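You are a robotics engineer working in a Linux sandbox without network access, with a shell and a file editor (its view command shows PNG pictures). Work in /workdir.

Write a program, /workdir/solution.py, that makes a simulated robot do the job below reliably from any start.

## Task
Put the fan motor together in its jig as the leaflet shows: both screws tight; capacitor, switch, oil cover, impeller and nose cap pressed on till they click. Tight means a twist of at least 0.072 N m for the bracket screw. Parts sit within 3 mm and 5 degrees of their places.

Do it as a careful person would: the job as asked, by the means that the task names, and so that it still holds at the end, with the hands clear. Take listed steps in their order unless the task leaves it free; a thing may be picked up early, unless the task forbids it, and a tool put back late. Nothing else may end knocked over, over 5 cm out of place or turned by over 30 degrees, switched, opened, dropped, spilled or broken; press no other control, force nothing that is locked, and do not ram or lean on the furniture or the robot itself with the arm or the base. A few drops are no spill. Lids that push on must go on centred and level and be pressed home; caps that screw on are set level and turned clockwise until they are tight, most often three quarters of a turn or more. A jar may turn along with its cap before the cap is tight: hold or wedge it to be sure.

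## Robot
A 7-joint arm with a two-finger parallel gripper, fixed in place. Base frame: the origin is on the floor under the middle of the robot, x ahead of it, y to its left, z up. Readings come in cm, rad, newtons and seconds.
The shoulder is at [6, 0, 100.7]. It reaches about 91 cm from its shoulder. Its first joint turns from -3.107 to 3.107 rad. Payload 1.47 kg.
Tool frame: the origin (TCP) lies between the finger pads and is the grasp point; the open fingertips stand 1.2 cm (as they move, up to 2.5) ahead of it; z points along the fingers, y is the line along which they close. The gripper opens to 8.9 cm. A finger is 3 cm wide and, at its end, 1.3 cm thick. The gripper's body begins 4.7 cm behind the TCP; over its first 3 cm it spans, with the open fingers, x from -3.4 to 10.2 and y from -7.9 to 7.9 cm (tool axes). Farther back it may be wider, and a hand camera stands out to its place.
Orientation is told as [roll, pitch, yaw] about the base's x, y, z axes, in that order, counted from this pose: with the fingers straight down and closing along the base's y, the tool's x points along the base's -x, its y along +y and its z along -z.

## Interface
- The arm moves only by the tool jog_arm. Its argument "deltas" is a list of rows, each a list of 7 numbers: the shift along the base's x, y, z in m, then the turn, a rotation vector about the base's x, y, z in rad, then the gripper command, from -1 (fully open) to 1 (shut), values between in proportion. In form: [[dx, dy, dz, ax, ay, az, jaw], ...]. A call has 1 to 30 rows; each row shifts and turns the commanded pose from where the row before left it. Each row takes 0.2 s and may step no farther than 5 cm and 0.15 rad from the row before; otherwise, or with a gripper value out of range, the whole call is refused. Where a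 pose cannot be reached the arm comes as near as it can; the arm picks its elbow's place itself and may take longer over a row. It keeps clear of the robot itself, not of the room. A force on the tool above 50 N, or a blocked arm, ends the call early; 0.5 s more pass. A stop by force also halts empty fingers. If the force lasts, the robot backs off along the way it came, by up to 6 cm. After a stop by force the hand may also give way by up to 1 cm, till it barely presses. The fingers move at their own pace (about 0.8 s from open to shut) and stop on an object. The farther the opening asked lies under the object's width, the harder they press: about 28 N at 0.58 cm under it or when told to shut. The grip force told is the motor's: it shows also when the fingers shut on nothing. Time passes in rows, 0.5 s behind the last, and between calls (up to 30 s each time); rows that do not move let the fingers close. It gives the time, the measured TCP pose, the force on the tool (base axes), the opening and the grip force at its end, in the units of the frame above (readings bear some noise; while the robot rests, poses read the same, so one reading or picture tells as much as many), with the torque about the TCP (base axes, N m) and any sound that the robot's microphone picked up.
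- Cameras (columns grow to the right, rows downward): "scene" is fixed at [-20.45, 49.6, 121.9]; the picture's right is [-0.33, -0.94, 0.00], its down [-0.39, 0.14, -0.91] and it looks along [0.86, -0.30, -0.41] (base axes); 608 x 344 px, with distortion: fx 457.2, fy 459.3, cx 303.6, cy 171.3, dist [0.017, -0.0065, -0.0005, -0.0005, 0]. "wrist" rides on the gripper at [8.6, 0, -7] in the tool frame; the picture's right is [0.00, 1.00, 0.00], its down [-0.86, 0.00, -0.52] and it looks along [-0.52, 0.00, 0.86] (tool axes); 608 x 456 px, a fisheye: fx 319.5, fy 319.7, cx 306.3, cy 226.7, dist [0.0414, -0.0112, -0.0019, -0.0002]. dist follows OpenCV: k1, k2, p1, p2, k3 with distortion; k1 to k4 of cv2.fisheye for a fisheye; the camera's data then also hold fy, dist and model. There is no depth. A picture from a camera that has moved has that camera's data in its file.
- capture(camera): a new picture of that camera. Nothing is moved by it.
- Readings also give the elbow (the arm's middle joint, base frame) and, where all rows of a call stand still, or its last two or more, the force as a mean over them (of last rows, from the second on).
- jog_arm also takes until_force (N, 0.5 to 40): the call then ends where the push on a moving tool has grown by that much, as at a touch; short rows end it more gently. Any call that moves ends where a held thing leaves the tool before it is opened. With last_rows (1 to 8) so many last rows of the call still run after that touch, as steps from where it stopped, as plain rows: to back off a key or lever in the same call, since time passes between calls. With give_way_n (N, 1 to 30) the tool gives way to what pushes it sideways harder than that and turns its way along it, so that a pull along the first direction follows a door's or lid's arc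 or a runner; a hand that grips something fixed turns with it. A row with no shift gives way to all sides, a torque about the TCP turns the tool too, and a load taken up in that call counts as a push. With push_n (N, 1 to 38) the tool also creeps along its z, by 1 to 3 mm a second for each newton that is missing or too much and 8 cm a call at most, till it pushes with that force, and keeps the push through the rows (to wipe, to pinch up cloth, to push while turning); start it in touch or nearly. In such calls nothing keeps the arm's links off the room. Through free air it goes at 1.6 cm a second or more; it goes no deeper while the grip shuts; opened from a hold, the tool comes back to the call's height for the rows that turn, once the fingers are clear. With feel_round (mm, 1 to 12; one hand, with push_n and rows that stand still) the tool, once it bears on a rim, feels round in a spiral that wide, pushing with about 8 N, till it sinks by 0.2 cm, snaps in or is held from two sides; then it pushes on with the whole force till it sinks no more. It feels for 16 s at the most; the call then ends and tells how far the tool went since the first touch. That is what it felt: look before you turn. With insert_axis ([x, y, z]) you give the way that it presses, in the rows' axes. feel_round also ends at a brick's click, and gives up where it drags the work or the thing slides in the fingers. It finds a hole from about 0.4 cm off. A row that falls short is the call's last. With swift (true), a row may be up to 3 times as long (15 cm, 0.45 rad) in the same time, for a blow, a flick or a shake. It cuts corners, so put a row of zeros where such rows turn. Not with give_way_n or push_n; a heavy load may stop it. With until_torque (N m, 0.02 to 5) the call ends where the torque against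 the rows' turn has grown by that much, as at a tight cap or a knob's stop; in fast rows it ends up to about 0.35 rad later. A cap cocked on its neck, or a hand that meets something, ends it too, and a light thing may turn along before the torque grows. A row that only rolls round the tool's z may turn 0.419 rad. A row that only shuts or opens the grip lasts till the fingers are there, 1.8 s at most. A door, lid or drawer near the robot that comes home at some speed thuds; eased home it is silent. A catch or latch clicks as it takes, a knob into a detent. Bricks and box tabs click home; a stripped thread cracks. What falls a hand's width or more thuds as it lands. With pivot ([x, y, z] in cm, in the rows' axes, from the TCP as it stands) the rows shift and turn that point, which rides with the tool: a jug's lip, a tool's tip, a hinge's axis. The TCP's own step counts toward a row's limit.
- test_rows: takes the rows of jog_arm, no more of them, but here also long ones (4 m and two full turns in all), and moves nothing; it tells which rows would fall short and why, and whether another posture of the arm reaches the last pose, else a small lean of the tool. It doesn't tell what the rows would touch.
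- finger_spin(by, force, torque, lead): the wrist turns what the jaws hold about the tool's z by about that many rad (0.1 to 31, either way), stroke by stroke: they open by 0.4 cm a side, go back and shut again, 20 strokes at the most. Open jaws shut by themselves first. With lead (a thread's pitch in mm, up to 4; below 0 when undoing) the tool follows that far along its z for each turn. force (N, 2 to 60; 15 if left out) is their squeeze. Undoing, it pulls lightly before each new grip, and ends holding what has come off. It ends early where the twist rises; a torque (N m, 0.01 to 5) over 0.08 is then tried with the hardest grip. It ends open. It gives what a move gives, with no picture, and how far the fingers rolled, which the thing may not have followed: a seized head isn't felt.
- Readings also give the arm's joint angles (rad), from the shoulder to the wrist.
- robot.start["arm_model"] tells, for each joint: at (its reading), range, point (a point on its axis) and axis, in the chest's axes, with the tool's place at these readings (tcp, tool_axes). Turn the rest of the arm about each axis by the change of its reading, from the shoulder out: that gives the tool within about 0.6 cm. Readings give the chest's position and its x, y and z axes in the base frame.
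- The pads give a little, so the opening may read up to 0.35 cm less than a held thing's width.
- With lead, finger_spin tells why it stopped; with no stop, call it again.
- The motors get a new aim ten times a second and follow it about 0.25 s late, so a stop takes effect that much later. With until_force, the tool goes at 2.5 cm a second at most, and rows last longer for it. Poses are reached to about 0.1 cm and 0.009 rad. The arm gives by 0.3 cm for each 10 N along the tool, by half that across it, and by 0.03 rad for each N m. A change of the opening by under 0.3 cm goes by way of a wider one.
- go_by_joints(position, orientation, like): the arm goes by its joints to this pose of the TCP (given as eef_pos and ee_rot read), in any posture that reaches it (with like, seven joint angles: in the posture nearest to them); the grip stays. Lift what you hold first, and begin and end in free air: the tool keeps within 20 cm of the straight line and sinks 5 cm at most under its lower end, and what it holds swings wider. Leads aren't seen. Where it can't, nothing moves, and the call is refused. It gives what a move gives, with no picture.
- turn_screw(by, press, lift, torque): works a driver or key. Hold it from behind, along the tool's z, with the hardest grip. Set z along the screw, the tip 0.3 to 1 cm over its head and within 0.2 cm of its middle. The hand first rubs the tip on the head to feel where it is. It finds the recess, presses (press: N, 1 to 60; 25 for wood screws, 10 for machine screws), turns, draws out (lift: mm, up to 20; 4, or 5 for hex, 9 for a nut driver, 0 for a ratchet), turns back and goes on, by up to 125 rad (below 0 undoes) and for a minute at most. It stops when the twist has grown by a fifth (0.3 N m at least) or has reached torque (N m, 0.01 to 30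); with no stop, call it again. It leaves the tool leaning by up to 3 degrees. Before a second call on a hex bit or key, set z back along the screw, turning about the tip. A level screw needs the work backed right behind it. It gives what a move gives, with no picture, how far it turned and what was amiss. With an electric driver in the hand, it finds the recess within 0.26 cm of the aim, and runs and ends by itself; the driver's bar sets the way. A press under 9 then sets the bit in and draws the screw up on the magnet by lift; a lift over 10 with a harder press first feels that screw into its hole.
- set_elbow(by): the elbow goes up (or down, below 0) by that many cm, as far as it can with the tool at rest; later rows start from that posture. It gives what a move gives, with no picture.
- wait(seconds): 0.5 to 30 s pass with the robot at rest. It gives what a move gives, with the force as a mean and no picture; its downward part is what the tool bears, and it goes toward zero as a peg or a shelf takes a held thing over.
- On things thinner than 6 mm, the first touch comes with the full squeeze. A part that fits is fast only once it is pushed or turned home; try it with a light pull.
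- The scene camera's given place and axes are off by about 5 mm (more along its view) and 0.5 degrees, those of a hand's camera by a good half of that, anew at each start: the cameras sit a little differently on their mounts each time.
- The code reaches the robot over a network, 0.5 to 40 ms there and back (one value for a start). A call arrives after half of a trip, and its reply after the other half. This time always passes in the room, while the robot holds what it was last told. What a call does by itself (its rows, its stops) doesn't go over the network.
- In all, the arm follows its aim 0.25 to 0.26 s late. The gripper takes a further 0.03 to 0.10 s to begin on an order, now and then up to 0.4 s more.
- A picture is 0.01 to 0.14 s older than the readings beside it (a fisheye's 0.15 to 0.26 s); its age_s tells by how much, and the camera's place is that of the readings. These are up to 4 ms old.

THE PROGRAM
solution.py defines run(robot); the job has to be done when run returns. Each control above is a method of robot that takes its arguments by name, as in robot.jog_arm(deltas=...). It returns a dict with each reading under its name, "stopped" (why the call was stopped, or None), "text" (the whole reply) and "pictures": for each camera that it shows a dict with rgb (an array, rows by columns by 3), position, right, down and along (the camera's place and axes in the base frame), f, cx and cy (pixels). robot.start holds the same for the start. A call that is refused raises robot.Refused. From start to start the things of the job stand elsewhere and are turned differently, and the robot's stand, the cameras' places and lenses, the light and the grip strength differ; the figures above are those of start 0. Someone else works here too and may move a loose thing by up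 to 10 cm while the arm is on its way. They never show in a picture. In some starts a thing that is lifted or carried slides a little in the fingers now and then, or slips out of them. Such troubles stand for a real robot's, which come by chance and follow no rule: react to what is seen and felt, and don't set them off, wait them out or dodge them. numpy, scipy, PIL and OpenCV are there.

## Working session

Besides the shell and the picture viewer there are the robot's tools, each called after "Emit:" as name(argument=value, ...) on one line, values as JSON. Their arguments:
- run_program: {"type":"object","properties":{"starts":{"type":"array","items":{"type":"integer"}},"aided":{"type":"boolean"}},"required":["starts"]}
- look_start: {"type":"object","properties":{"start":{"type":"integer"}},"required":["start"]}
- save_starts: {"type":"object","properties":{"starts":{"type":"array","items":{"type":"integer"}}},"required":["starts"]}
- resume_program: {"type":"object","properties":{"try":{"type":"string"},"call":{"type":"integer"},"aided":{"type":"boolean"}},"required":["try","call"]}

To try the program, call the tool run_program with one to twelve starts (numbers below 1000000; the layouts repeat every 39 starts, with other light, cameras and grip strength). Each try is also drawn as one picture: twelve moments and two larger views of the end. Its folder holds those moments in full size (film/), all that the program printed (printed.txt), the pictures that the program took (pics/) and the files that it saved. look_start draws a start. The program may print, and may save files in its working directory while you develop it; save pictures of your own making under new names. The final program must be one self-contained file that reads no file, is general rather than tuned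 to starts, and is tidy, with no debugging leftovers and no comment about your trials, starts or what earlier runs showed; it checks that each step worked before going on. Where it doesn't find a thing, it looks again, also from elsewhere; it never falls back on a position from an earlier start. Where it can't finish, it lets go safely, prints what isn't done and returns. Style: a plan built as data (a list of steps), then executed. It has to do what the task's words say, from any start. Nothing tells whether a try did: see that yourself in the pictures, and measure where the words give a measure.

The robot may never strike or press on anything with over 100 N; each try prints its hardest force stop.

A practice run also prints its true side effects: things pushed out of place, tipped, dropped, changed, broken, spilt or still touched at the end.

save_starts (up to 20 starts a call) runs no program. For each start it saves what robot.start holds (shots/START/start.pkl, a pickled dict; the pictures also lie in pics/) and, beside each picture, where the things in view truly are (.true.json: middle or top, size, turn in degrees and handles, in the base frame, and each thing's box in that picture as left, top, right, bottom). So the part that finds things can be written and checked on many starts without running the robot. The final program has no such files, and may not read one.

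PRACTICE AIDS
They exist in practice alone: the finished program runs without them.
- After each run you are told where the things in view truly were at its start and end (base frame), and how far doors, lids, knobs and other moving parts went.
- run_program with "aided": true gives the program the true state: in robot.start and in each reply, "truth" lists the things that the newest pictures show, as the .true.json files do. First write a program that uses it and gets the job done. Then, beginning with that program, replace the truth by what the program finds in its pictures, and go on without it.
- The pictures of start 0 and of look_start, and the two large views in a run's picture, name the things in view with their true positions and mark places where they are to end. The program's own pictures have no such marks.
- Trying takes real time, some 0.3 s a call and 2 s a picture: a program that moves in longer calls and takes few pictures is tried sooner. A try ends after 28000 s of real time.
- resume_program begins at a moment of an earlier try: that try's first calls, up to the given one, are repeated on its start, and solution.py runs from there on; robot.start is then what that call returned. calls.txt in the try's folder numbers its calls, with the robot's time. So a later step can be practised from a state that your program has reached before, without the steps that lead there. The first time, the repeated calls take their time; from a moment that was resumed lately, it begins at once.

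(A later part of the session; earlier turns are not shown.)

```bash
cd /workdir && cat src/55_find.py
```

```text
# ---------------------------------------------------------------- finding things

SURE = 0.3      # a thing that fits the views so well is beyond doubt


class Blobs:
    """How much some views agree on a kind's colours in the cells over an area (u0, u1, v0, v1) of the bench.
    Known things explain their part of the pictures; if the kind may lie askew on them, only their own colours."""

    def __init__(self, kind, views, known, bench, area, askew=False):
        cell = np.array([0.2, 0.2, max(0.25, (min(2 * kind.size, 9) + 2.5) / 16, 0.6 * askew)])
        corner, levels = np.array([area[0], area[2], cell[2] / 2]), 22 if askew else 16
        coarse = np.ceil([(area[1] - area[0]) / 0.8, (area[3] - area[2]) / 0.8]).astype(int)
        sheet = lattice(np.arange(coarse[0]) * 0.8 + 0.3, np.arange(coarse[1]) * 0.8 + 0.3, [0]).reshape(*coarse, 3) + corner
        total = np.zeros((levels, 4 * coarse[0], 4 * coarse[1], 2), np.float32)
        for view in views:
            unexplained = view.apart_from(known)
            own = sum(view.colours[name] * (view.apart_from([t for t in known if name in (*t.kind.colours, "speck")])
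                                            if askew else unexplained) for name in kind.colours)
            weight = np.maximum(own, unexplained * (0.35 + 0.65 * (own + view.colours["bench"]).clip(0, 1)))
            if "grey" in kind.colours or kind is SCREW:
                weight *= 1 - 0.7 * view.beyond
            image = np.dstack([own * weight, weight + (0.03 if askew else 0.15) * (view.clear - unexplained)])
            for level, layer in enumerate(total):
                points = apply(bench, sheet + EZ * level * cell[2])
                near, pixels = (cv2.resize(a.astype(np.float32), None, fx=4, fy=4)
                                for a in ((30 / norm(points - view.eye)) ** 2, view.project(points)))
                layer += view.sample(image, pixels) * near[..., None]
        self.kind, self.volume = kind, np.pad(np.moveaxis(total[..., 0] / (total[..., 1] + 0.15), 0, 2) ** 2, 1)
        self.to_cells = pose(-corner / cell + 1.5, np.diag(1 / cell)) @ inverse(bench)

    def mean(self, poses, points):
        """For each pose, the mean at its points."""
        index = apply((self.to_cells @ poses).astype(np.float32), points).astype(np.int32)
        return self.volume[tuple(index[..., i].clip(0, self.volume.shape[i] - 1) for i in range(3))].mean(1)

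    def scatter(self, axes, chance):
        """Random middles for a thing with some axes, such that it reaches into a blob."""
        weights, count = self.volume.ravel() ** 3, len(axes)
        cells = np.flatnonzero(weights >= 1e-3 * weights.max())
        weights = weights[cells].astype(float) + 1e-12
        cells = np.transpose(np.unravel_index(chance.choice(cells, count, p=weights / weights.sum()), self.volume.shape))
        offsets = (axes @ (chance.choice(self.kind.probes[0], count) - self.kind.middle)[..., None])[..., 0]
        return apply(inverse(self.to_cells), cells + 0.5) - offsets * chance.random((count, 1)) ** 0.3


def likely_poses(kind, blobs, ground, chance, count, usual):
    """Poses in which a thing fills a blob, resting in its usual way or in any way."""
    inside, outside = kind.probes

    def judged(axes, middles):
        poses = pose(middles - axes @ kind.middle, axes)
        poses[:, 2, 3] -= ground.headroom(poses, inside * 0.9 + kind.middle * 0.1) - 0.04 * kind.size
        filling = blobs.mean(poses, inside) - 0.8 * blobs.mean(poses, outside)
        return poses, filling * ground.before_leaflet(apply(poses, kind.middle))

    draws = 2500 if usual else 6000
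    rests = np.array([shortest_turn(down, -EZ) for down in kind.downs[:1 if usual else None]])
    leans = chance.normal(0, 0.4, (draws, 3)) * (chance.random((draws, 1)) < 0.25 * (not usual))
    axes = turn(np.outer(chance.uniform(0, 2 * np.pi, draws), EZ) + leans) @ rests[chance.integers(len(rests), size=draws)]
    poses, scores = judged(axes, blobs.scatter(axes, chance))
    for spread, keep in ((1, 60), (0.7, 40), (0.5, 30), (0.3, 20), (0.2, 20)):
        best = distinct(kind, poses, scores, keep)
        poses, scores, brood = poses[best], scores[best], np.repeat(poses[best], 24, 0)
        twists = chance.normal(0, 0.25 * spread, (len(brood), 3))
        twists[::1 if usual else 2, :2] = 0
        shifts = chance.normal(0, spread * (0.15 + 0.08 * kind.size), (len(brood), 3))
        young, their = judged(turn(twists) @ brood[:, :3, :3], apply(brood, kind.middle) + shifts)
        poses, scores = np.r_[poses, young], np.r_[scores, their]
    best = distinct(kind, poses, scores, count)
    return poses[best][scores[best] > 0.4 * scores.max()]


SIGHTS = Rotation.random(400, 0).apply(EZ)


@cache
def outlines(kind):
    """For each direction of sight: points on a kind's edges, and points a little farther along them."""
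    found = []
    for sight in SIGHTS:
        points, tangents, _ = kind.shape.edges(kind.middle + 22 * sight, 0.2 if kind.size > 2 else 0.12)
        found.append(np.array([points, points + 0.05 * tangents])[:, np.linspace(0, len(points) - 1, 64).astype(int)])
    return np.float32(found).reshape(len(SIGHTS), -1, 3)


def edge_match(kind, poses, view, blur):
    """For each pose, how well a thing's edges run along those in a view, blurred by some pixels."""
    eyes = ((view.eye - apply(poses, kind.middle))[:, None] @ poses[:, :3, :3])[:, 0]
    points = outlines(kind)[(eyes @ SIGHTS.T).argmax(1)] @ poses[:, :3, :3].swapaxes(1, 2) + poses[:, None, :3, 3]
    here, ahead = np.split(view.project(points), 2, 1)
    x, y = np.moveaxis(unit(ahead - here), -1, 0)
    grain = view.sample(cv2.GaussianBlur(view.grain, (0, 0), blur), here)
    return np.sqrt(blur) * (grain[..., 0] * (y * y - x * x) - 2 * grain[..., 1] * x * y).mean(1)


def askew_poses(kind, blobs, views, ground, chance):
    """The best poses for a thing that may lie any way, as on the motor, bred from random ones."""
    inside, outside = (points[:50] for points in kind.probes)
    axes = turn(chance.normal(0, 2, (30000, 3)))
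    middles = blobs.scatter(axes, chance)
    for spread, keep, blur in ((1, 3000, 0), (1.2, 1500, 8), (1, 1000, 8), (1, 700, 8), (0.8, 500, 6), (0.7, 400, 6),
                               (0.6, 300, 4), (0.45, 200, 4), (0.3, 100, 3), (0.2, 40, 2), (0.12, 30, 2), (0, 4, 2)):
        poses = pose(middles - axes @ kind.middle, axes)
        scores = 0.5 * blobs.mean(poses, inside) - 0.25 * blobs.mean(poses, outside)
        scores += 0.1 * ground.headroom(poses, inside * 0.8 + kind.middle * 0.2).clip(None, 0)
        if blur:
            scores += np.mean([edge_match(kind, poses, view, max(1, blur * min(1, 0.3 + kind.size / 6))) for view in views], 0)
        poses, young = poses[np.argsort(-scores)[:keep] if keep > 100 else distinct(kind, poses, scores, keep)], min(30, 6000 // keep)
        brood = np.repeat(poses, young, 0)
        change = spread * np.sqrt(chance.random(len(brood)) * (np.arange(len(brood)) % young > 0))[:, None]
        axes = turn(chance.normal(0, 0.3, (len(brood), 3)) * change) @ brood[:, :3, :3]
        middles = apply(brood, kind.middle) + chance.normal(0, 0.15 + 0.08 * kind.size, (len(brood), 3)) * change
    return poses


def distinct(kind, poses, scores, count):
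    """The best poses that differ from each other, and only a few from any one place."""
    middles, left, chosen = apply(poses, kind.middle), scores.copy(), []
    crowd = np.zeros(len(poses))
    while len(chosen) < count and left.max() > -1:
        best = left.argmax()
        chosen.append(best)
        away = norm(middles - middles[best])
        alike = np.abs(poses[:, :3, 2] @ poses[best, :3, 2]) > 0.93
        if kind.folds:
            alike &= np.abs(poses[:, :3, 0] @ poses[best, :3, 0]) > 0.93
        crowd += away < kind.size
        left[(alike & (away < 0.3 + 0.25 * kind.size)) | (crowd >= max(3, count / 4))] = -9
    return np.array(chosen)


def colour_match(thing, views, others):
    """How well the views show a thing's colours on it, and other colours round it."""
    kind, others = thing.kind, [other for other in others if other is not thing]
    inside, outside = kind.probes
    spots = np.r_[inside[:70] * 0.9 + kind.middle * 0.1, outside, np.reshape([spot for spot, _ in kind.marks], (-1, 3))]
    group = np.r_[[0] * 70, [1] * len(outside), 2 + np.arange(len(kind.marks))].astype(int)
    total, count = np.zeros(group.max() + 1), np.full(group.max() + 1, 1e-3)
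    for view in views:
        eye = apply(inverse(thing.pose), view.eye)
        free = ~kind.shape.hides(spots + 2 * kind.size * unit(spots - eye), eye)
        shown = view.unhidden(apply(thing.pose, spots), others)
        shown = shown[free[shown] | (group[shown] != 1)]
        if len(shown):
            pixels = view.project(apply(thing.pose, spots[shown]))[None]
            own = sum(view.sample(view.colours[name], pixels)[0] for name in kind.colours)
            marked = [view.sample(view.colours[name], pixels)[0] for _, name in kind.marks]
            counts = view.sample(view.clear, pixels)[0] * (1 - 0.8 * (kind is SCREW) * view.sample(view.beyond, pixels)[0])
            np.add.at(total, group[shown], np.choose(group[shown], [own, own, *marked]) * counts)
            np.add.at(count, group[shown], counts)
    doubt = np.r_[0, 0, [0.5] * len(kind.marks)]
    body, around, *marks = (total + 0.5 * doubt) / (count + doubt)
    return (0.6 * body + 0.4 * np.mean(marks or body)) * (1 - 0.8 * around)


def best_views(thing, views, count=6):
    """The nearest views that have the thing in the picture."""
    showing = [v for v in views if v.sample(v.clear, v.project(thing.middle)[None, None])[0, 0] > 0.9]
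    return sorted(showing, key=lambda view: norm(view.eye - thing.middle))[:count]


def resting_poses(thing, ground):
    """The poses near a thing's own in which it lies at rest on a level face."""
    kind, down = thing.kind, -thing.pose[2, :3]
    spins = np.arange(0, 360, 360 // kind.folds) * DEG if kind.folds else [np.arctan2(down[0], -down[1])]
    downs = np.array([turn(EZ * spin) @ unit(d) for d in kind.downs for spin in spins])
    downs = np.unique(np.r_[downs, -downs if kind.reversible else downs].round(5) + 0, axis=0)
    for near in downs[downs @ down > np.cos(0.2 + 0.2 / kind.size)]:
        righting = turn_between(np.eye(3), shortest_turn(thing.pose[:3, :3] @ near, -EZ))
        flat = nudged(thing.pose, np.r_[0, 0, 0, righting], thing.middle)
        lowest = apply(flat, kind.shape.skin(0.1))[:, 2].min()
        level = min((TABLE, TABLE + ground.height_at(thing.middle)), key=lambda z: abs(z - lowest))
        if abs(level - lowest) < 0.4 + 0.1 * kind.size:
            yield shifted(flat, EZ * (level - lowest))


def propped(thing, others, ground):
    """Is there anything that a thing could lean on?"""
    points = apply(thing.pose, thing.kind.shape.skin(0.3))
    near = [apply(other.pose, other.kind.shape.skin(0.3)) for other in others
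            if norm(other.middle - thing.middle) < other.kind.size + thing.kind.size]
    touching = near and np.isfinite(cKDTree(points).query(np.concatenate(near), distance_upper_bound=0.4)[0]).any()
    return touching or not ground.before_leaflet(points).all()


def settle(thing, views, others, ground, reaches=(3, 2, 2, 1.5, 1, 1), level=False):
    """Fits a loose thing to the views, at rest on its support where they allow it. Returns how well it fits."""
    kind, views, others = thing.kind, best_views(thing, views), [other for other in others if other is not thing]
    share = fit([thing], views, others, (0.5, 0.5, 0.3, 0, 0, 0.3) if level else (0.5, 0.5, 0.3, 0.25, 0.25, 0.3), reaches)
    trials = [(share * (0.88 if kind is not SCREW and propped(thing, others, ground) else 0.55), thing.pose)]
    for place in resting_poses(thing, ground):
        flat = Thing(thing.name, kind, place)
        trials.append((fit([flat], views, others, (0.5, 0.5, 0, 0, 0, 0.3), (3, 1.5, 1)) + 0.05, flat.pose))
    share, thing.pose = max(trials, key=first)
    sunk = ground.headroom(thing.pose, kind.probes[0] * 0.7 + kind.middle * 0.3)
    odd = kind.downs[0] == UPRIGHT and not kind.reversible and thing.pose[2, 2] < -0.5
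    possible = -0.3 < sunk < 0.4 + 0.3 * kind.size and ground.before_leaflet(thing.pose[:3, 3] if kind is SCREW else thing.middle)
    return share * colour_match(thing, views, others) * (1 if possible else 0.4) * (1 - 0.15 * odd)


def shaken(thing, views, others, chance):
    """The pose near a thing's own, leaning or not, whose edges the views bear out best."""
    views, best = best_views(thing, views, 4), (0, thing)
    for _ in range(24):
        shake = chance.normal(0, [0.1 + 0.04 * thing.kind.size] * 3 + [0.12] * 3)
        trial = Thing(thing.name, thing.kind, nudged(best[1].pose, shake, best[1].middle))
        reaches = np.array([3, 2, 1.5, 1, 0.8, 0.5, 0.5, 0, 0]) * min(4, thing.kind.size)
        best = max(best, (fit([trial], views, others, (0.5, 0.5, 0.5, 0.25, 0.25, 0.3), reaches.clip(1)), trial), key=first)
    return best[1]


def find(name, kind, views, known, ground, area, chance):
    """The candidates for a thing in an area of the bench, the best first, with how well they fit."""
    blobs, found = Blobs(kind, views, known, ground.bench, area), []
    for usual, count in ((True, 3), (False, 5)):
        for place in likely_poses(kind, blobs, ground, chance, count * (2 if kind is SCREW else 1), usual):
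            variants = [0 * EZ]
            if kind.folds == 1:
                variants.append(np.pi * EZ)
            elif not kind.reversible and not (usual and kind.downs[0] == UPRIGHT):
                variants.append(np.pi * EY)
            if kind is SWITCH:
                variants += [np.pi / 2 * EY, -np.pi / 2 * EY]
            for variant in variants:
                thing = Thing(name, kind, kind.turned(place, variant))
                found.append((settle(thing, views, known, ground, level=usual), thing))
    for attempt in range(12):
        found.sort(key=first, reverse=True)
        if not found or found[0][0] > 0.45:
            break
        near = found[attempt % min(3, len(found))][1]
        shake = chance.normal(0, [0.1 + 0.06 * kind.size] * 3 + [0.15] * 3)
        thing = Thing(name, kind, nudged(near.pose, shake, near.middle))
        found.append((settle(thing, views, known, ground), thing))
    score, near = max(found, key=first, default=(0, None))
    if 0.2 * SURE < score < SURE:
        thing = shaken(near, views, known, chance)
        found.append((settle(thing, views, known, ground), thing))
    if max(map(first, found), default=0) < 0.65 * SURE and len(views) < 5:
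        for place in askew_poses(kind, Blobs(kind, views, known, ground.bench, area, True), views, ground, chance):
            thing = Thing(name, kind, kind.upward(place))
            found.append((1.4 * settle(thing, views, known, ground), thing))
    return sorted(found, key=first, reverse=True)
```

```bash
cd /workdir && cat src/60_grips.py
```

```text
# ---------------------------------------------------------------- choosing grips

@dataclass(eq=False)
class Faces:
    """Two opposite faces by which a part can be held. They lie along the y of a frame, a width apart,
    and reach so far along its x and its z."""
    frame: np.ndarray
    width: float
    reach: tuple
    cost: float = 0.0
    rough: bool = False         # good for moving the part, not for fitting it


def sides(width, low, high, half=0.0, yaw=0, x=0.0, cost=0.0):
    return Faces(pose((x, 0, (low + high) / 2), yaw=yaw * DEG), width, (half, (high - low) / 2), cost)


def ends(height, reach, cost=1.0):
    return [Faces(pose(EZ * height / 2, turn(way * DEG * EX)), height, reach, cost) for way in (90, -90)]


FACES = {
    FOOT: [sides(1.18, 2.3, 5.5, 0, yaw, x, 0.6 * abs(np.cos(yaw * DEG))) for x in (-4, 4) for yaw in range(0, 360, 30)],
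    CAPACITOR: [sides(3.36, 0.8, 3.05, 0.6, 90), sides(1.42, 0.8, 3.05, 1.55), *ends(3.17, (0.7, 0), 2.0)],
    SWITCH: [sides(2.0, 0.8, 2.55, 0.65, 90), sides(1.5, 0.8, 2.55, 0.9), *ends(3.17, (0.5, 0), 2.0)],
    PLAIN_BUSH: [sides(1.74, 0.05, 1.55), *ends(1.6, (0.6, 0.6))],
    STATOR: [sides(5.58, 0.55, 3.0, 0, yaw, cost=abs(yaw) / 150) for yaw in range(-45, 46, 15)],
    ROTOR: [sides(0.98, 4.0, 7.25), sides(0.58, 7.5, 10.5, cost=0.5), sides(2.7, 1.7, 3.75)],
    SPACER: [sides(1.6, 0.05, 0.97), *ends(1.02, (0.55, 0.55))],
    TOP_BRACKET: [sides(3.0, 0.6, 1.28, 4.8),
                  *(Faces(pose(0.97 * EZ, turn(roll * DEG * EX)), 3.08, (4.8, 0.1), 1.0, True) for roll in (-14, -11, 11, 14)),
                  *(Faces(pose((x, 0, 0.94)), 3.0, (0.9, 0.34), 1.0, True) for x in (-4, 4))],
    SCREW: [sides(0.88, 1.65, 1.97), *ends(1.99, (0.15, 0.15))],
    FLANGED_BUSH: [sides(2.5, 0.95, 1.66), *ends(1.71, (0.6, 0.6))],
    OIL_COVER: [sides(3.2, 0.05, 1.17), *ends(1.22, (1.1, 1.1))],
    IMPELLER: [sides(3.2, 1.2, 2.13, 0, yaw) for yaw in range(0, 120, 15)],
    NOSE_CAP: [sides(2.22, 0.05, 1.15)],
}


class Grips:
    """The tool poses, in a part's axes, that hold it by two faces. Each comes from one of a ring of ways."""

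    def __init__(self, kind, faces):
        self.width, tip, frame, (half, rise) = faces.width, fingertip(faces.width), faces.frame, faces.reach
        self.endwise, self.rough = abs(frame[2, 1]) > 0.5, faces.rough
        count = 1 if self.endwise and not kind.folds else 48
        self.ways = frame @ pose(axes=aimed(0.0, np.arange(count) * 7.5 * DEG)) @ pose(-tip * EZ)
        patch = apply(frame, lattice(*[span(-r, r, np.clip(r / 4, 0.04, 0.15)) for r in (half, 0, rise)]))
        aside = np.array([0, 0.4, 0.8, 1.05, 1.28, *np.arange(1.7, max(half, rise) + 1.2, 0.6)])
        shifts = lattice(np.unique(np.r_[aside, -aside]), [0], 0.15 * np.arange(-10, 12))
        costs = np.array([self.judge(shifts, *(apply(back, p) for p in (patch, kind.shape.skin(0.2), kind.middle)))
                          for back in inverse(self.ways)])
        self.way, shift = np.nonzero(np.isfinite(costs))
        self.poses, self.cost = self.ways[self.way] @ pose(shifts[shift]), costs[self.way, shift] + faces.cost

    def only(self, grip):
        """The like of these grips with one tool pose alone."""
        one = copy(self)
        one.ways, one.poses, one.way, one.cost = grip[None], grip[None], np.zeros(1, int), np.zeros(1)
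        return one

    def judge(self, shifts, patch, skin, weight_at):
        """How poorly the pads hold the part's faces at some shifts of the tool; without end where they cannot."""
        tip, (aside, column) = fingertip(self.width), np.unique(shifts[:, 0], return_inverse=True)
        across = np.abs(skin[:, 0] - aside[:, None])
        wider = (across < 1.65) & (np.abs(np.abs(skin[:, 1]) - self.width / 2 - 2.5) < 2.46)
        deepest = np.minimum(np.where(wider, skin[:, 2], 99).min(1) - tip - 0.08, np.where(across < 4, skin[:, 2], 99).min(1) + 4)
        x, behind = patch[:, 0] - shifts[:, :1], tip + shifts[:, 2:] - patch[:, 2]
        within = np.minimum(1.5 - np.abs(x), np.minimum(behind, 3.2 - behind))
        covered, secure = (within > 0.02) / ((within > 0.02).sum(1, keepdims=True) + 1e-9), within.max(1)
        middle = [(covered * c).sum(1) for c in (x, behind)]
        length = np.sqrt(12 * sum((covered * (c - m[:, None]) ** 2).sum(1) for c, m in zip((x, behind), middle)))
        lever = np.hypot(weight_at[0] - shifts[:, 0] - middle[0], tip - weight_at[2] + shifts[:, 2] - middle[1])
        cost = 0.2 / secure.clip(0.1, 0.7) + 0.35 / length.clip(0.1) + 0.12 * lever + 0.1 * np.abs(shifts[:, 0])
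        return np.where((secure > 0.14) & (length > 0.2) & (behind.min(1) < 0.5) & (shifts[:, 2] < deepest[column]), cost, np.inf)


@cache
def grips_of(kind):
    return [Grips(kind, faces) for faces in FACES[kind]]


@dataclass(frozen=True)
class Fit:
    """How the open hand fits round a part: each finger's gap, the margin kept, and how far the hand
    stands off the part's middle, so that one finger draws the part in."""
    gap: float
    margin: float
    cost: float
    aside: float = 0.0

    def opening(self, width):
        return round(min(WIDE_OPEN, width + 2 * (self.gap + abs(self.aside))), 2)

    @cache
    def swept(self, width):
        """Points that the hand passes as it comes along the tool's z and closes: tips, palm and fingers."""
        apart = fingers(self.opening(width)).skin(0.5)
        points = np.r_[apart, fingers(width).skin(0.5), apart[::2] - 2.5 * EZ]
        if self.aside:
            points = np.r_[points, fingers(round(width + self.gap + abs(self.aside), 2)).skin(0.5)]
        tips = points[points[:, 2] > fingertip(self.opening(width)) - 0.2]
        return [p + self.aside * EY for p in (tips, PALM.skin(1.3), points)]


FITS = [Fit(0.2, 0.1, 1.0), Fit(0.35, 0.2, 0.4), Fit(0.6, 0.4, 0.0)]
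DRAWING_FITS = [Fit(0.3, 0.1, 3.0 + 0.4 * abs(aside), aside) for aside in (-0.8, 0.8, -1.5, 1.5)]


class Site:
    """A pose of a part among its neighbours, where it is to be taken or let go."""

    def __init__(self, kind, place, relief, chain, fits=FITS):
        if not kind.folds:
            level = cross(EZ, place[:3, 2])
            side = unit(level if norm(level) > 0.1 else cross(place[:3, 2], relief.bench[:3, 0]))
            place = pose(place[:3, 3], np.c_[cross(side, place[:3, 2]), side, place[:3, 2]])
        self.poses = place @ pose(yaw=np.arange(0, 360, 360 / (kind.folds or 24)) * DEG)
        self.kind, self.relief, self.chain, self.fits, self.reach, self.tried = kind, relief, chain, fits, {}, {}

    def reach_costs(self, grips):
        """For each way and each of the part's like poses: how awkward it is for the arm."""
        if grips not in self.reach:
            tools = self.poses @ grips.ways[:, None]
            lean = np.arccos((-tools[..., 2, 2]).clip(-1, 1))
            steepest = 98 if self.poses[0, 2, 3] > TABLE + 5 else 68
            fair = (lean < steepest * DEG) & (np.abs(tools[..., 2, 1]) < 0.75) & (tools[..., 2, 0] > -0.8)
            costs = np.full(lean.shape, np.inf)
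            if fair.any():
                outward = unit((self.poses[0, :3, 3] - self.chain.shoulder) * (1, 1, 0))
                backed = np.outer(4 * (-tools[fair][:, :3, 2] @ outward).clip(0), outward)
                joints, strain = self.chain.strains(tools[fair])
                strain = np.maximum(strain, self.chain.strains(shifted(tools[fair], 3 * EZ + backed), joints)[1])
                free = self.relief.headroom(np.eye(4), self.chain.link_points(joints), 0.8) > 0.5
                costs[fair] = np.where(free, 0.7 * lean[fair] ** 2 + 0.6 * tools[fair][:, 2, 1] ** 2 + strain, np.inf)
            self.reach[grips] = costs
        return self.reach[grips]

    def best(self, grips, index):
        """For some of the grips: the least cost here, with the like pose and the fit that give it."""
        known = self.tried.setdefault(grips, np.full((len(grips.cost), 3), np.nan))
        new = index[np.isnan(known[index, 0])]
        reach = self.reach_costs(grips)[grips.way[new]]
        costs, fits = np.full(reach.shape, np.inf), np.zeros(reach.shape)
        for number, fit in enumerate(self.fits):
            roomier = 0 < number < len(FITS)
            rows, columns = np.nonzero(np.isfinite(costs) if roomier else np.isfinite(reach) & np.isinf(costs))
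            tools = self.poses[columns] @ grips.poses[new[rows]]
            tips, palm, swept = fit.swept(grips.width)
            for points, margin, above in ((tips, fit.margin, 0.1), (palm, 2 * fit.margin, 0.3), (swept, fit.margin, 0.1)):
                free = self.relief.headroom(tools, points, margin) > above
                rows, columns, tools = rows[free], columns[free], tools[free]
            if fit.aside:
                drawn = shifted(self.poses[columns], fit.aside * tools[:, :3, 1])
                free = (self.relief.headroom(drawn, self.kind.shape.skin(0.5)) > -0.1) & (np.abs(tools[:, 2, 1]) < 0.05)
                rows, columns = rows[free], columns[free]
            costs[rows, columns], fits[rows, columns] = reach[rows, columns] + fit.cost, number
        which = costs.argmin(1)
        known[new] = np.c_[costs.min(1), which, fits[np.arange(len(new)), which]]
        return known[index].T


@dataclass
class Transfer:
    """A grip that serves at two sites, with the part's poses and the hand's fits there."""
    cost: float = np.inf
    grips: Grips = None
    index: int = 0
    poses: tuple = ()
    fits: tuple = ()

    @property
    def grip(self):
        return self.grips.poses[self.index]

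    def opening(self, end):
        return self.fits[end].opening(self.grips.width)


def best_transfer(kind, start, end, bound=np.inf, shunned=(), exact=False):
    """The cheapest grip that takes a part from one site to another. Grips like the shunned ones cost more."""
    found = Transfer(bound)
    for grips in grips_of(kind):
        if grips.cost.min() > found.cost or (exact and grips.rough):
            continue
        extra = grips.cost + sum(0.6 * (norm(turn_between(grips.poses, old)) < 0.1) for old in shunned)
        least = extra + sum(site.reach_costs(grips).min(1)[grips.way] for site in (start, end))
        order, batch = np.argsort(least), 600 // len(start.poses)
        for row in range(0, len(order), batch):
            index = order[row:row + batch]
            index = index[least[index] < found.cost]
            if not len(index):
                break
            index = index[np.isfinite(start.best(grips, index)[0])]
            both = [site.best(grips, index) for site in (start, end)]
            total = extra[index] + both[0][0] + both[1][0]
            if len(index) and total.min() < found.cost:
                i = total.argmin()
                found = Transfer(total[i], grips, index[i], [s.poses[int(e[1, i])] for s, e in zip((start, end), both)],
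                                 [s.fits[int(e[2, i])] for s, e in zip((start, end), both)])
    return found if found.grips else Transfer()


def spare_sites(kind, relief, chain, avoided=(), rests=None):
    """Lists of sites, each on a free stretch of the bench near the jig, for the ways in which a part can lie."""
    if rests is None:
        rests = [shortest_turn(down, -EZ) for down in kind.downs[:3 if kind is CAPACITOR else 2]]
        rests = [shortest_turn(kind.downs[2], -EZ)] if kind is SCREW else rests
    spots = apply(relief.bench, lattice(np.arange(-24, 25), np.arange(BENCH_FRONT + 4, 18), [0]))
    room = cv2.distanceTransform((relief.heights < 0.1).astype(np.uint8), cv2.DIST_L2, 3) * relief.CELL
    room = room[relief.cells(apply(relief.back, spots))] - 0.7 * kind.size
    merit = room.clip(None, 4) - 0.04 * norm(spots - relief.bench[:3, 3]) - 0.3 * (norm((spots - chain.shoulder)[:, :2]) - 58).clip(0)
    merit -= sum(0.5 * (14 - norm((spots - point)[:, :2])).clip(0) for point in avoided)
    for _ in range(3):
        spot, sites = spots[merit.argmax()], []
        for rest in rests:
            around = 1 if abs(rest[2, 2]) > 0.99 and not kind.folds else 12
            for place in pose(axes=rest, yaw=np.arange(around) * 30 * DEG + heading(relief.bench)):
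                place = shifted(place, spot - place[:3, :3] @ kind.middle)
                place = shifted(place, EZ * (TABLE - apply(place, kind.shape.skin(0.1))[:, 2].min()))
                if relief.headroom(place, kind.shape.skin(0.3), 0.6) > -0.1:
                    sites.append(Site(kind, place, relief, chain))
        merit[norm(spots - spot) < 6] = -99
        yield sites


def plan_transfer(kind, start, seat, shunned=()):
    """The next transfer that brings a part nearer to its seat, and whether it ends there."""
    detour = 1.0
    best, direct = best_transfer(kind, start, seat, shunned=shunned, exact=True), True
    total = best.cost
    for sites in spare_sites(kind, start.relief, start.chain):
        if total < 3.5 + 2 * min(grips.cost.min() for grips in grips_of(kind)):
            break
        for site in sites:
            there = best_transfer(kind, start, site, total - detour - 1, shunned)
            onward = best_transfer(kind, site, seat, total - detour - there.cost, exact=True) if there.grips else there
            if onward.grips:
                best, direct, total = there, False, there.cost + onward.cost + detour
        if best.grips:
            break
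    return best, direct


def plan_shove(thing, crowd, others, chain):
    """A pose for the shut fingers beside a thing, and a shift that takes it to more room. The one relief
    has the thing in it, the other has not."""
    skin, (tips, palm, swept) = thing.kind.shape.skin(0.3), FITS[0].swept(0.0)
    bearing, side, tilt, back, aside = lattice(np.arange(24) * 15 * DEG, np.arange(4) * 90 * DEG, np.arange(-30, 46, 15) * DEG,
                                               np.arange(1.5, thing.kind.size + 3, 0.3), [-0.6, 0, 0.6]).T
    ways = ring(bearing)
    places = thing.middle - ways * back[:, None] + cross(EZ, ways) * aside[:, None]
    tools = pose(places, aimed(bearing + side, tilt)) @ pose(-fingertip(0) * EZ)
    tools[:, 2, 3] += apply(thing.pose, skin)[:, 2].min() + 0.25 - apply(tools, tips)[..., 2].min(1)
    kept = np.flatnonzero(crowd.headroom(tools, tips, 0.2) > 0.1)
    kept = kept[crowd.headroom(shifted(tools[kept], 0.7 * ways[kept]), swept) < -0.1]
    kept, found = kept[crowd.headroom(tools[kept], swept, 0.2) > 0.1], []
    for length in np.arange(0, 5.1, 0.7):
        moved, places = (shifted(start, length * ways[kept]) for start in (tools[kept], thing.pose))
        u, v, _ = apply(crowd.back, apply(places, thing.kind.middle)).T
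        joints, costs = chain.strains(moved)
        free = (others.headroom(moved, np.r_[swept, palm], 0.2) > 0.1) & (others.headroom(places, skin) > -0.2)
        free &= (others.headroom(np.eye(4), chain.link_points(joints), 0.8) > 0.5) & np.isfinite(costs)
        costs += tilt[kept] ** 2 + np.abs(aside[kept]) + 0.5 * np.hypot(u, v)
        costs += sum(0.5 * (others.headroom(places, skin, margin) < -0.2) for margin in (0.5, 1.5, 3))
        safe = free & (length > 2) & (u < BENCH_RIGHT - 1.5) & (v > BENCH_FRONT + 1.5)
        found += [(cost, tools[i], length * ways[i]) for cost, i in zip(costs[safe], kept[safe])]
        if not len(kept := kept[free]):
            break
    if not found:
        raise Trouble(f"there is no way to take the {thing.name}")
    return min(found, key=first)[1:]
```

```bash
cd /workdir && cat src/70_cell.py
```

```text
# ---------------------------------------------------------------- looking and getting about

# Views of the whole bench: the spot in the jig's axes, the distance, and the hand's bearing and tilt in degrees.
SURVEY = [((u, v), 28, 90, 20) for u, v in ((-21, -2), (-7, -2), (7, -2), (21, -2), (21, 15), (7, 15), (-7, 15), (-21, 15))]
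SURVEY += [((3, 3), 25, 180, 0), ((14, 5), 25, 0, 10), ((3, 3), 25, 90, 50)]
WHOLE_BENCH = (-33, 32.5, -14, 28)
WIDE_BERTH = 1.2


class Cell:
    """What is known of the bench and of the things on it."""

    def __init__(self, robot):
        self.arm, self.chance = Arm(robot), np.random.default_rng(0)
        self.mount, self.green, self.room = np.eye(4), None, None
        self.things, self.fitted, self.reliefs = {}, [], {}
        self.seen = []                          # the views of the last close look
        self.held, self.hold = None, None       # the thing in the hand, and its pose in the tool's axes

    @property
    def bench(self):
        return self.room.bench

    @property
    def loose(self):
        return [t for t in self.things.values() if t.name in LOOSE and t not in self.fitted and t is not self.held]

    def others(self, *without):
        return [t for t in self.things.values() if t not in without and t is not self.held]

    def relief(self, *without):
        """The heights of all that is known, but for some things and the one in the hand."""
        things = self.others(*without)
        key = id(self.room), b"".join(thing.pose.tobytes() for thing in things)
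        if key not in self.reliefs:
            self.reliefs = {**dict(list(self.reliefs.items())[-3:]), key: self.room.adding(things)}
        return self.reliefs[key]

    # ---- getting about

    def clear(self, tools, joints, margin):
        """Which of the arm's poses keep a margin from everything? With a wide one, an empty hand also
        clears whatever may have been moved into its way."""
        points, relief = hand_points(round(self.arm.opening, 1))[::2], self.relief()
        if self.held:
            points = np.r_[points, apply(self.hold, self.held.kind.shape.skin(0.5))]
        free = relief.headroom(tools, points, margin) > margin
        free &= relief.headroom(np.eye(4), self.arm.chain.link_points(joints), 0.4) > 0.3
        if margin >= WIDE_BERTH and not self.held:
            tallest = max([apply(t.pose, t.kind.shape.skin(0.5))[:, 2].max() for t in self.loose] + [TABLE])
            floor = tallest + 0.7 if "rotor" in self.things else TABLE + 12
            free &= apply(tools, points[::4])[..., 2].min(1) > floor
        return free

    def lifts(self, tool, joints, margin):
        """Free poses that a straight move from a pose reaches, upward, more upright and to where the elbow
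        has more room: (cost, pose, joints)."""
        lean = turn_between(np.eye(3), shortest_turn(tool[:3, 2], -EZ))
        rightings = [0, 0.25, 0.5] if norm(lean) > 0.4 and abs(joints[5]) > 0.6 else [0]
        rise, pull, right = lattice([0, 1.5, 3.5, 6, 9, 13, 18, 24], [0, 2.5, 7], rightings).T
        way = tool[:3, 3] - self.arm.chain.shoulder if joints[3] > 2.7 else apply(self.bench, (-2, -12, 0)) - tool[:3, 3]
        shifts = np.outer(rise, EZ) + np.outer(pull, unit(way * (1, 1, 0)))
        tools = pose(tool[:3, 3] + shifts, turn(np.outer(right, lean)) @ tool[:3, :3])
        angles, fair = self.arm.chain.solve(tools, joints)
        fair &= self.arm.chain.leeway(angles) > 0.15
        angles[0], fair[0] = joints, True
        fair &= (np.abs(angles - joints).max(1) < 1.2) & self.clear(tools, angles, margin)
        for i in np.flatnonzero(fair & (pull + right > 0)):
            shares = fractions(rise[i] + pull[i] + 10 * right[i], 0.7)
            fair[i] = self.clear(between(tool, tools[i], shares), joints + np.outer(shares, angles[i] - joints), 0.1).all()
        return [(rise[i] + 1.5 * pull[i] + 16 * right[i], tools[i], angles[i]) for i in np.flatnonzero(fair)]

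    def swing_is_clear(self, start, end, margin):
        joints = np.linspace(start, end, 3 + int(np.abs(end - start).max() / 0.04))
        tools = self.arm.chain.forward(joints)[0]
        return self.clear(tools[::4], joints[::4], margin).all() and self.clear(tools, joints, margin).all()

    def route(self, start, goal, margin=WIDE_BERTH):
        """The lowest way between two poses of the arm: where it leaves the one, and comes down to the other."""
        ways = sorted(product(self.lifts(*start, margin), self.lifts(*goal, margin)), key=lambda way: way[0][0] + way[1][0])
        return next(((up, down) for up, down in ways[:150] if self.swing_is_clear(up[2], down[2], margin)), None)

    def next_leg(self, goal):
        """The first leg of a way to a goal, direct or by a place high over the bench, and whether it is the last."""
        here = self.arm.aim, self.arm.joints
        hubs = self.bench @ pose([(-2, -6, 22), (-8, -12, 30)], aimed(90 * DEG, 0.0))
        for margin in (WIDE_BERTH, 0.6):
            if leg := self.route(here, goal, margin):
                return leg, margin, True
            for hub in zip(hubs, self.arm.chain.solve(hubs)[0]):
                if self.route(hub, goal, margin) and (leg := self.route(here, hub, margin)):
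                    return leg, margin, False
        raise NoWay("there is no free way to a pose")

    def travel(self, goal):
        """Goes to a pose, over all that stands between."""
        arm = self.arm
        (joints,), (reached,) = arm.chain.solve(goal[None])
        for _ in range(5 * reached):
            ((rise, up, _), (_, down, angles)), margin, last = self.next_leg((goal, joints))
            if rise:
                arm.jog(up, 2.0)
            if self.swing_is_clear(arm.joints, angles, margin - 0.4):
                arm.swing(down, angles)
                if last and not np.allclose(goal, arm.aim) and arm.jog(goal, 0.5, until_force=6):
                    raise Trouble("the hand met something on its way down")
                if last:
                    return
        raise NoWay("a pose is out of reach")

    def leave_door(self):
        """Turns the whole arm away from the door till it has room."""
        joints = self.arm.joints + np.outer(np.arange(0, 0.8, 0.1), np.eye(7)[0])
        tools = self.arm.chain.forward(joints)[0]
        points = np.concatenate([apply(tools, hand_points(WIDE_OPEN)), self.arm.chain.link_points(joints)], 1)
        if turned := apply(inverse(self.bench), points)[..., 0].max(1).clip(BENCH_RIGHT - 8).argmin():
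            self.arm.swing(tools[turned], joints[turned])

    # ---- looking

    def view(self):
        view = View(self.arm.picture(), self.arm.tool, self.arm.opening, self.mount)
        if self.green is not None:
            view.paint(self.bench, self.green, self.room.leaflet)
        return view

    def look_at(self, point, distance, manner=None, unlike=(), without=()):
        """A view of a point: in a manner (bearing, tilt), or else aslant and unlike some other views."""
        bearing, tilt, further = lattice(np.arange(24) * 15 * DEG, np.arange(-25, 66, 15) * DEG, [1, 1.15, 1.35, 1.6]).T
        axes = aimed(bearing + heading(self.bench), tilt)
        rays = axes @ LENS[:3, :3] @ unit([0, -0.2, 1])
        tools = pose(point - rays * (distance * further)[:, None] - axes @ LENS[:3, 3], axes)
        if manner:
            costs = np.abs(wrap(bearing - manner[0] * DEG)) + 2 * np.abs(tilt - manner[1] * DEG)
        else:
            sight = point + 0.3 * EZ - rays[:, None] * np.arange(0.6, 14, 0.3)[:, None]
            costs = 1.5 * np.abs(np.arccos(-rays[:, 2]) - 30 * DEG) + 0.3 * np.abs(tilt)
            costs += 2 * (self.relief(*without).headroom(np.eye(4), sight, 0.3) < 0)
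            u, v, _ = apply(inverse(self.bench), point - rays * (point[2] + 1.5 - TABLE) / rays[:, 2:].clip(None, -0.1)).T
            costs += 0.8 * (np.maximum(u - BENCH_RIGHT, BENCH_FRONT - v) + 1).clip(0, 1.5)
            for alike in (rays @ unit(point - view.eye) for view in unlike):
                costs += 5 * (alike - 0.72).clip(0) + 60 * (alike - 0.94).clip(0)
        joints, strain = self.arm.chain.strains(tools)
        costs += 3 * (further - 1) + 0.08 * np.abs(joints - self.arm.joints).max(1) + 0.4 * strain
        order = np.argsort(costs)[:np.isfinite(costs).sum()]
        order, here = order[self.clear(tools[order], joints[order], 1.6)], (self.arm.aim, self.arm.joints)
        for i in [next((i for i in order[:3] if self.route(here, (tools[i], joints[i]))), None), *order[:20:4]]:
            if i is not None:
                with suppress(NoWay):
                    self.travel(tools[i])
                    return self.view()
        raise Trouble("a spot cannot be looked at")

    def look_round(self, point, distance, count=2, without=()):
        views = []
        for _ in range(count):
            views.append(self.look_at(point, distance, unlike=views, without=without))
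        return views

    def survey(self, turned=0):
        return [self.look_at(apply(self.bench, (*spot, 0)), distance, (bearing + turned, tilt))
                for spot, distance, bearing, tilt in SURVEY]

    def learn_bench(self):
        """Finds the bench, its fixtures and the leaflet, and the hand camera's true place. Returns the views."""
        shoulder, leaflet = self.arm.chain.shoulder, (25, 0, 0)
        bench, _ = find_bench([View(self.arm.picture("scene"))], np.zeros(2), 85, 1.0, np.arange(0, 360, 3) * DEG)
        self.room, views = Relief.of_room(bench, shoulder, leaflet, doubt=1), []
        self.leave_door()
        for half, looks in ((8, lambda: [self.look_at(apply(self.bench, (2, 0, 0)), 36, (90, 20))]), (2, self.survey)):
            views += looks()
            yaws = heading(bench) + np.arange(-6, 7) * half * 0.2 * DEG
            bench, match = find_bench(views, bench[:2, 3], half, 0.4, yaws)
            if match < 1:
                raise Trouble("the jig is not to be seen")
            self.room = Relief.of_room(bench, shoulder, leaflet, doubt=1.5)
        fixtures = [Thing(name, kind, bench @ pose((*place, 0))) for name, (kind, place) in FIXTURES.items()]
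        for fixture in fixtures:
            fit([fixture], views, fixtures, (1, 1, 0, 0, 0, 0.1), (8, 6, 6, 4, 4, 3))
        for _ in range(5):
            before, self.mount = self.mount, calibrate(fixtures, views, fixtures, self.mount, (4, 3, 2, 2, 1.5, 1))
            if np.abs(self.mount - before).max() < 0.01:
                break
        self.things, bench = {fixture.name: fixture for fixture in fixtures}, fixtures[0].pose
        self.green = bench_green(views, bench)
        self.room = Relief.of_room(bench, shoulder, find_leaflet(views, bench, self.green))
        for view in views:
            view.paint(bench, self.green, self.room.leaflet)
        return views

    # ---- finding

    def ground(self, thing=None):
        """What loose things may rest on."""
        firm = [t for t in self.others(thing) if t.name in FIXTURES or t in self.fitted]
        return Relief(self.bench, self.room.leaflet).adding(firm)

    def area_round(self, point, radius):
        u, v, _ = apply(inverse(self.bench), point)
        return u - radius, u + radius, v - radius, v + radius

    def candidates(self, name, views, area):
        """Where a thing may be: the best fit at each of several places, the best first."""
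        old, places = self.things.get(name), []
        for score, thing in find(name, LOOSE[name], views, self.others(old), self.ground(old), area, self.chance):
            if all(norm(thing.middle - other.middle) > 1.5 for _, other in places):
                places.append((score, thing))
        return places

    def take_stock(self, views):
        """Finds the loose things: first those that are plain to see, then the rest by a closer look."""
        for name in LOOSE:
            found = self.candidates(name, views, WHOLE_BENCH)
            best, rival = [*(score for score, _ in found), 0, 0][:2]
            if best > (0.36 if LOOSE[name] is SCREW else min(SURE, max(0.13, 2 * rival))):
                self.things[name] = found[0][1]
        for name in LOOSE:
            if name not in self.things:
                self.search(name, views, WHOLE_BENCH)

    def examine(self, thing):
        """Looks closely where a thing is thought to be, from more sides while in doubt, and fits it anew.
        Tells whether it is there."""
        known, best = self.things.get(thing.name), thing
        distance = 13 + 1.2 * thing.kind.size
        views = self.look_round(thing.middle, distance, 1 + (thing.kind is SCREW), [known])
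        while len(views) < 4:
            views.append(self.look_at(best.middle, distance, unlike=views, without=[known]))
            same = Thing(thing.name, thing.kind, best.pose)
            found = [(1.03 * settle(same, views, self.others(known), self.ground(known)), same)]
            found += self.candidates(thing.name, views, self.area_round(thing.middle, thing.kind.size + 2.5))
            score, best = max(found, key=first)
            if not 0.3 * SURE < score < SURE:
                break
        if score < (0.5 if thing.kind in (SCREW, SCREWDRIVER) else 0.65) * SURE:
            return False
        self.things.setdefault(thing.name, thing).pose = best.pose
        self.seen = views
        return True

    def search(self, name, views, area):
        """Examines the places in an area where a thing may be, till it is found."""
        return any(self.examine(thing) for _, thing in self.candidates(name, views, area)[:4])

    def locate(self, name):
        """Makes sure of where a thing is; if it has gone, looks round its place, then all over the bench."""
        thing = self.things.get(name)
        if thing and (self.examine(thing) or self.search(name, self.look_round(thing.middle * (1, 1, 0) + TABLE * EZ, 28, 3),
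                                                         self.area_round(thing.middle, 16))):
            return thing
        for turned in (-45, 45):
            if self.search(name, self.survey(turned), WHOLE_BENCH):
                return self.things[name]
        raise Trouble(f"the {name} is not to be found")

    def gone(self, thing, views):
        """Do the views show that a thing is not where it was?"""
        spots = apply(thing.pose, thing.kind.probes[0])
        views = [view for view in best_views(thing, views) if norm(view.eye - thing.middle) < 36
                 and len(view.unhidden(spots, self.others(thing))) > 0.5 * len(spots)]
        return bool(views) and colour_match(thing, views, self.others(thing)) < 0.13
```

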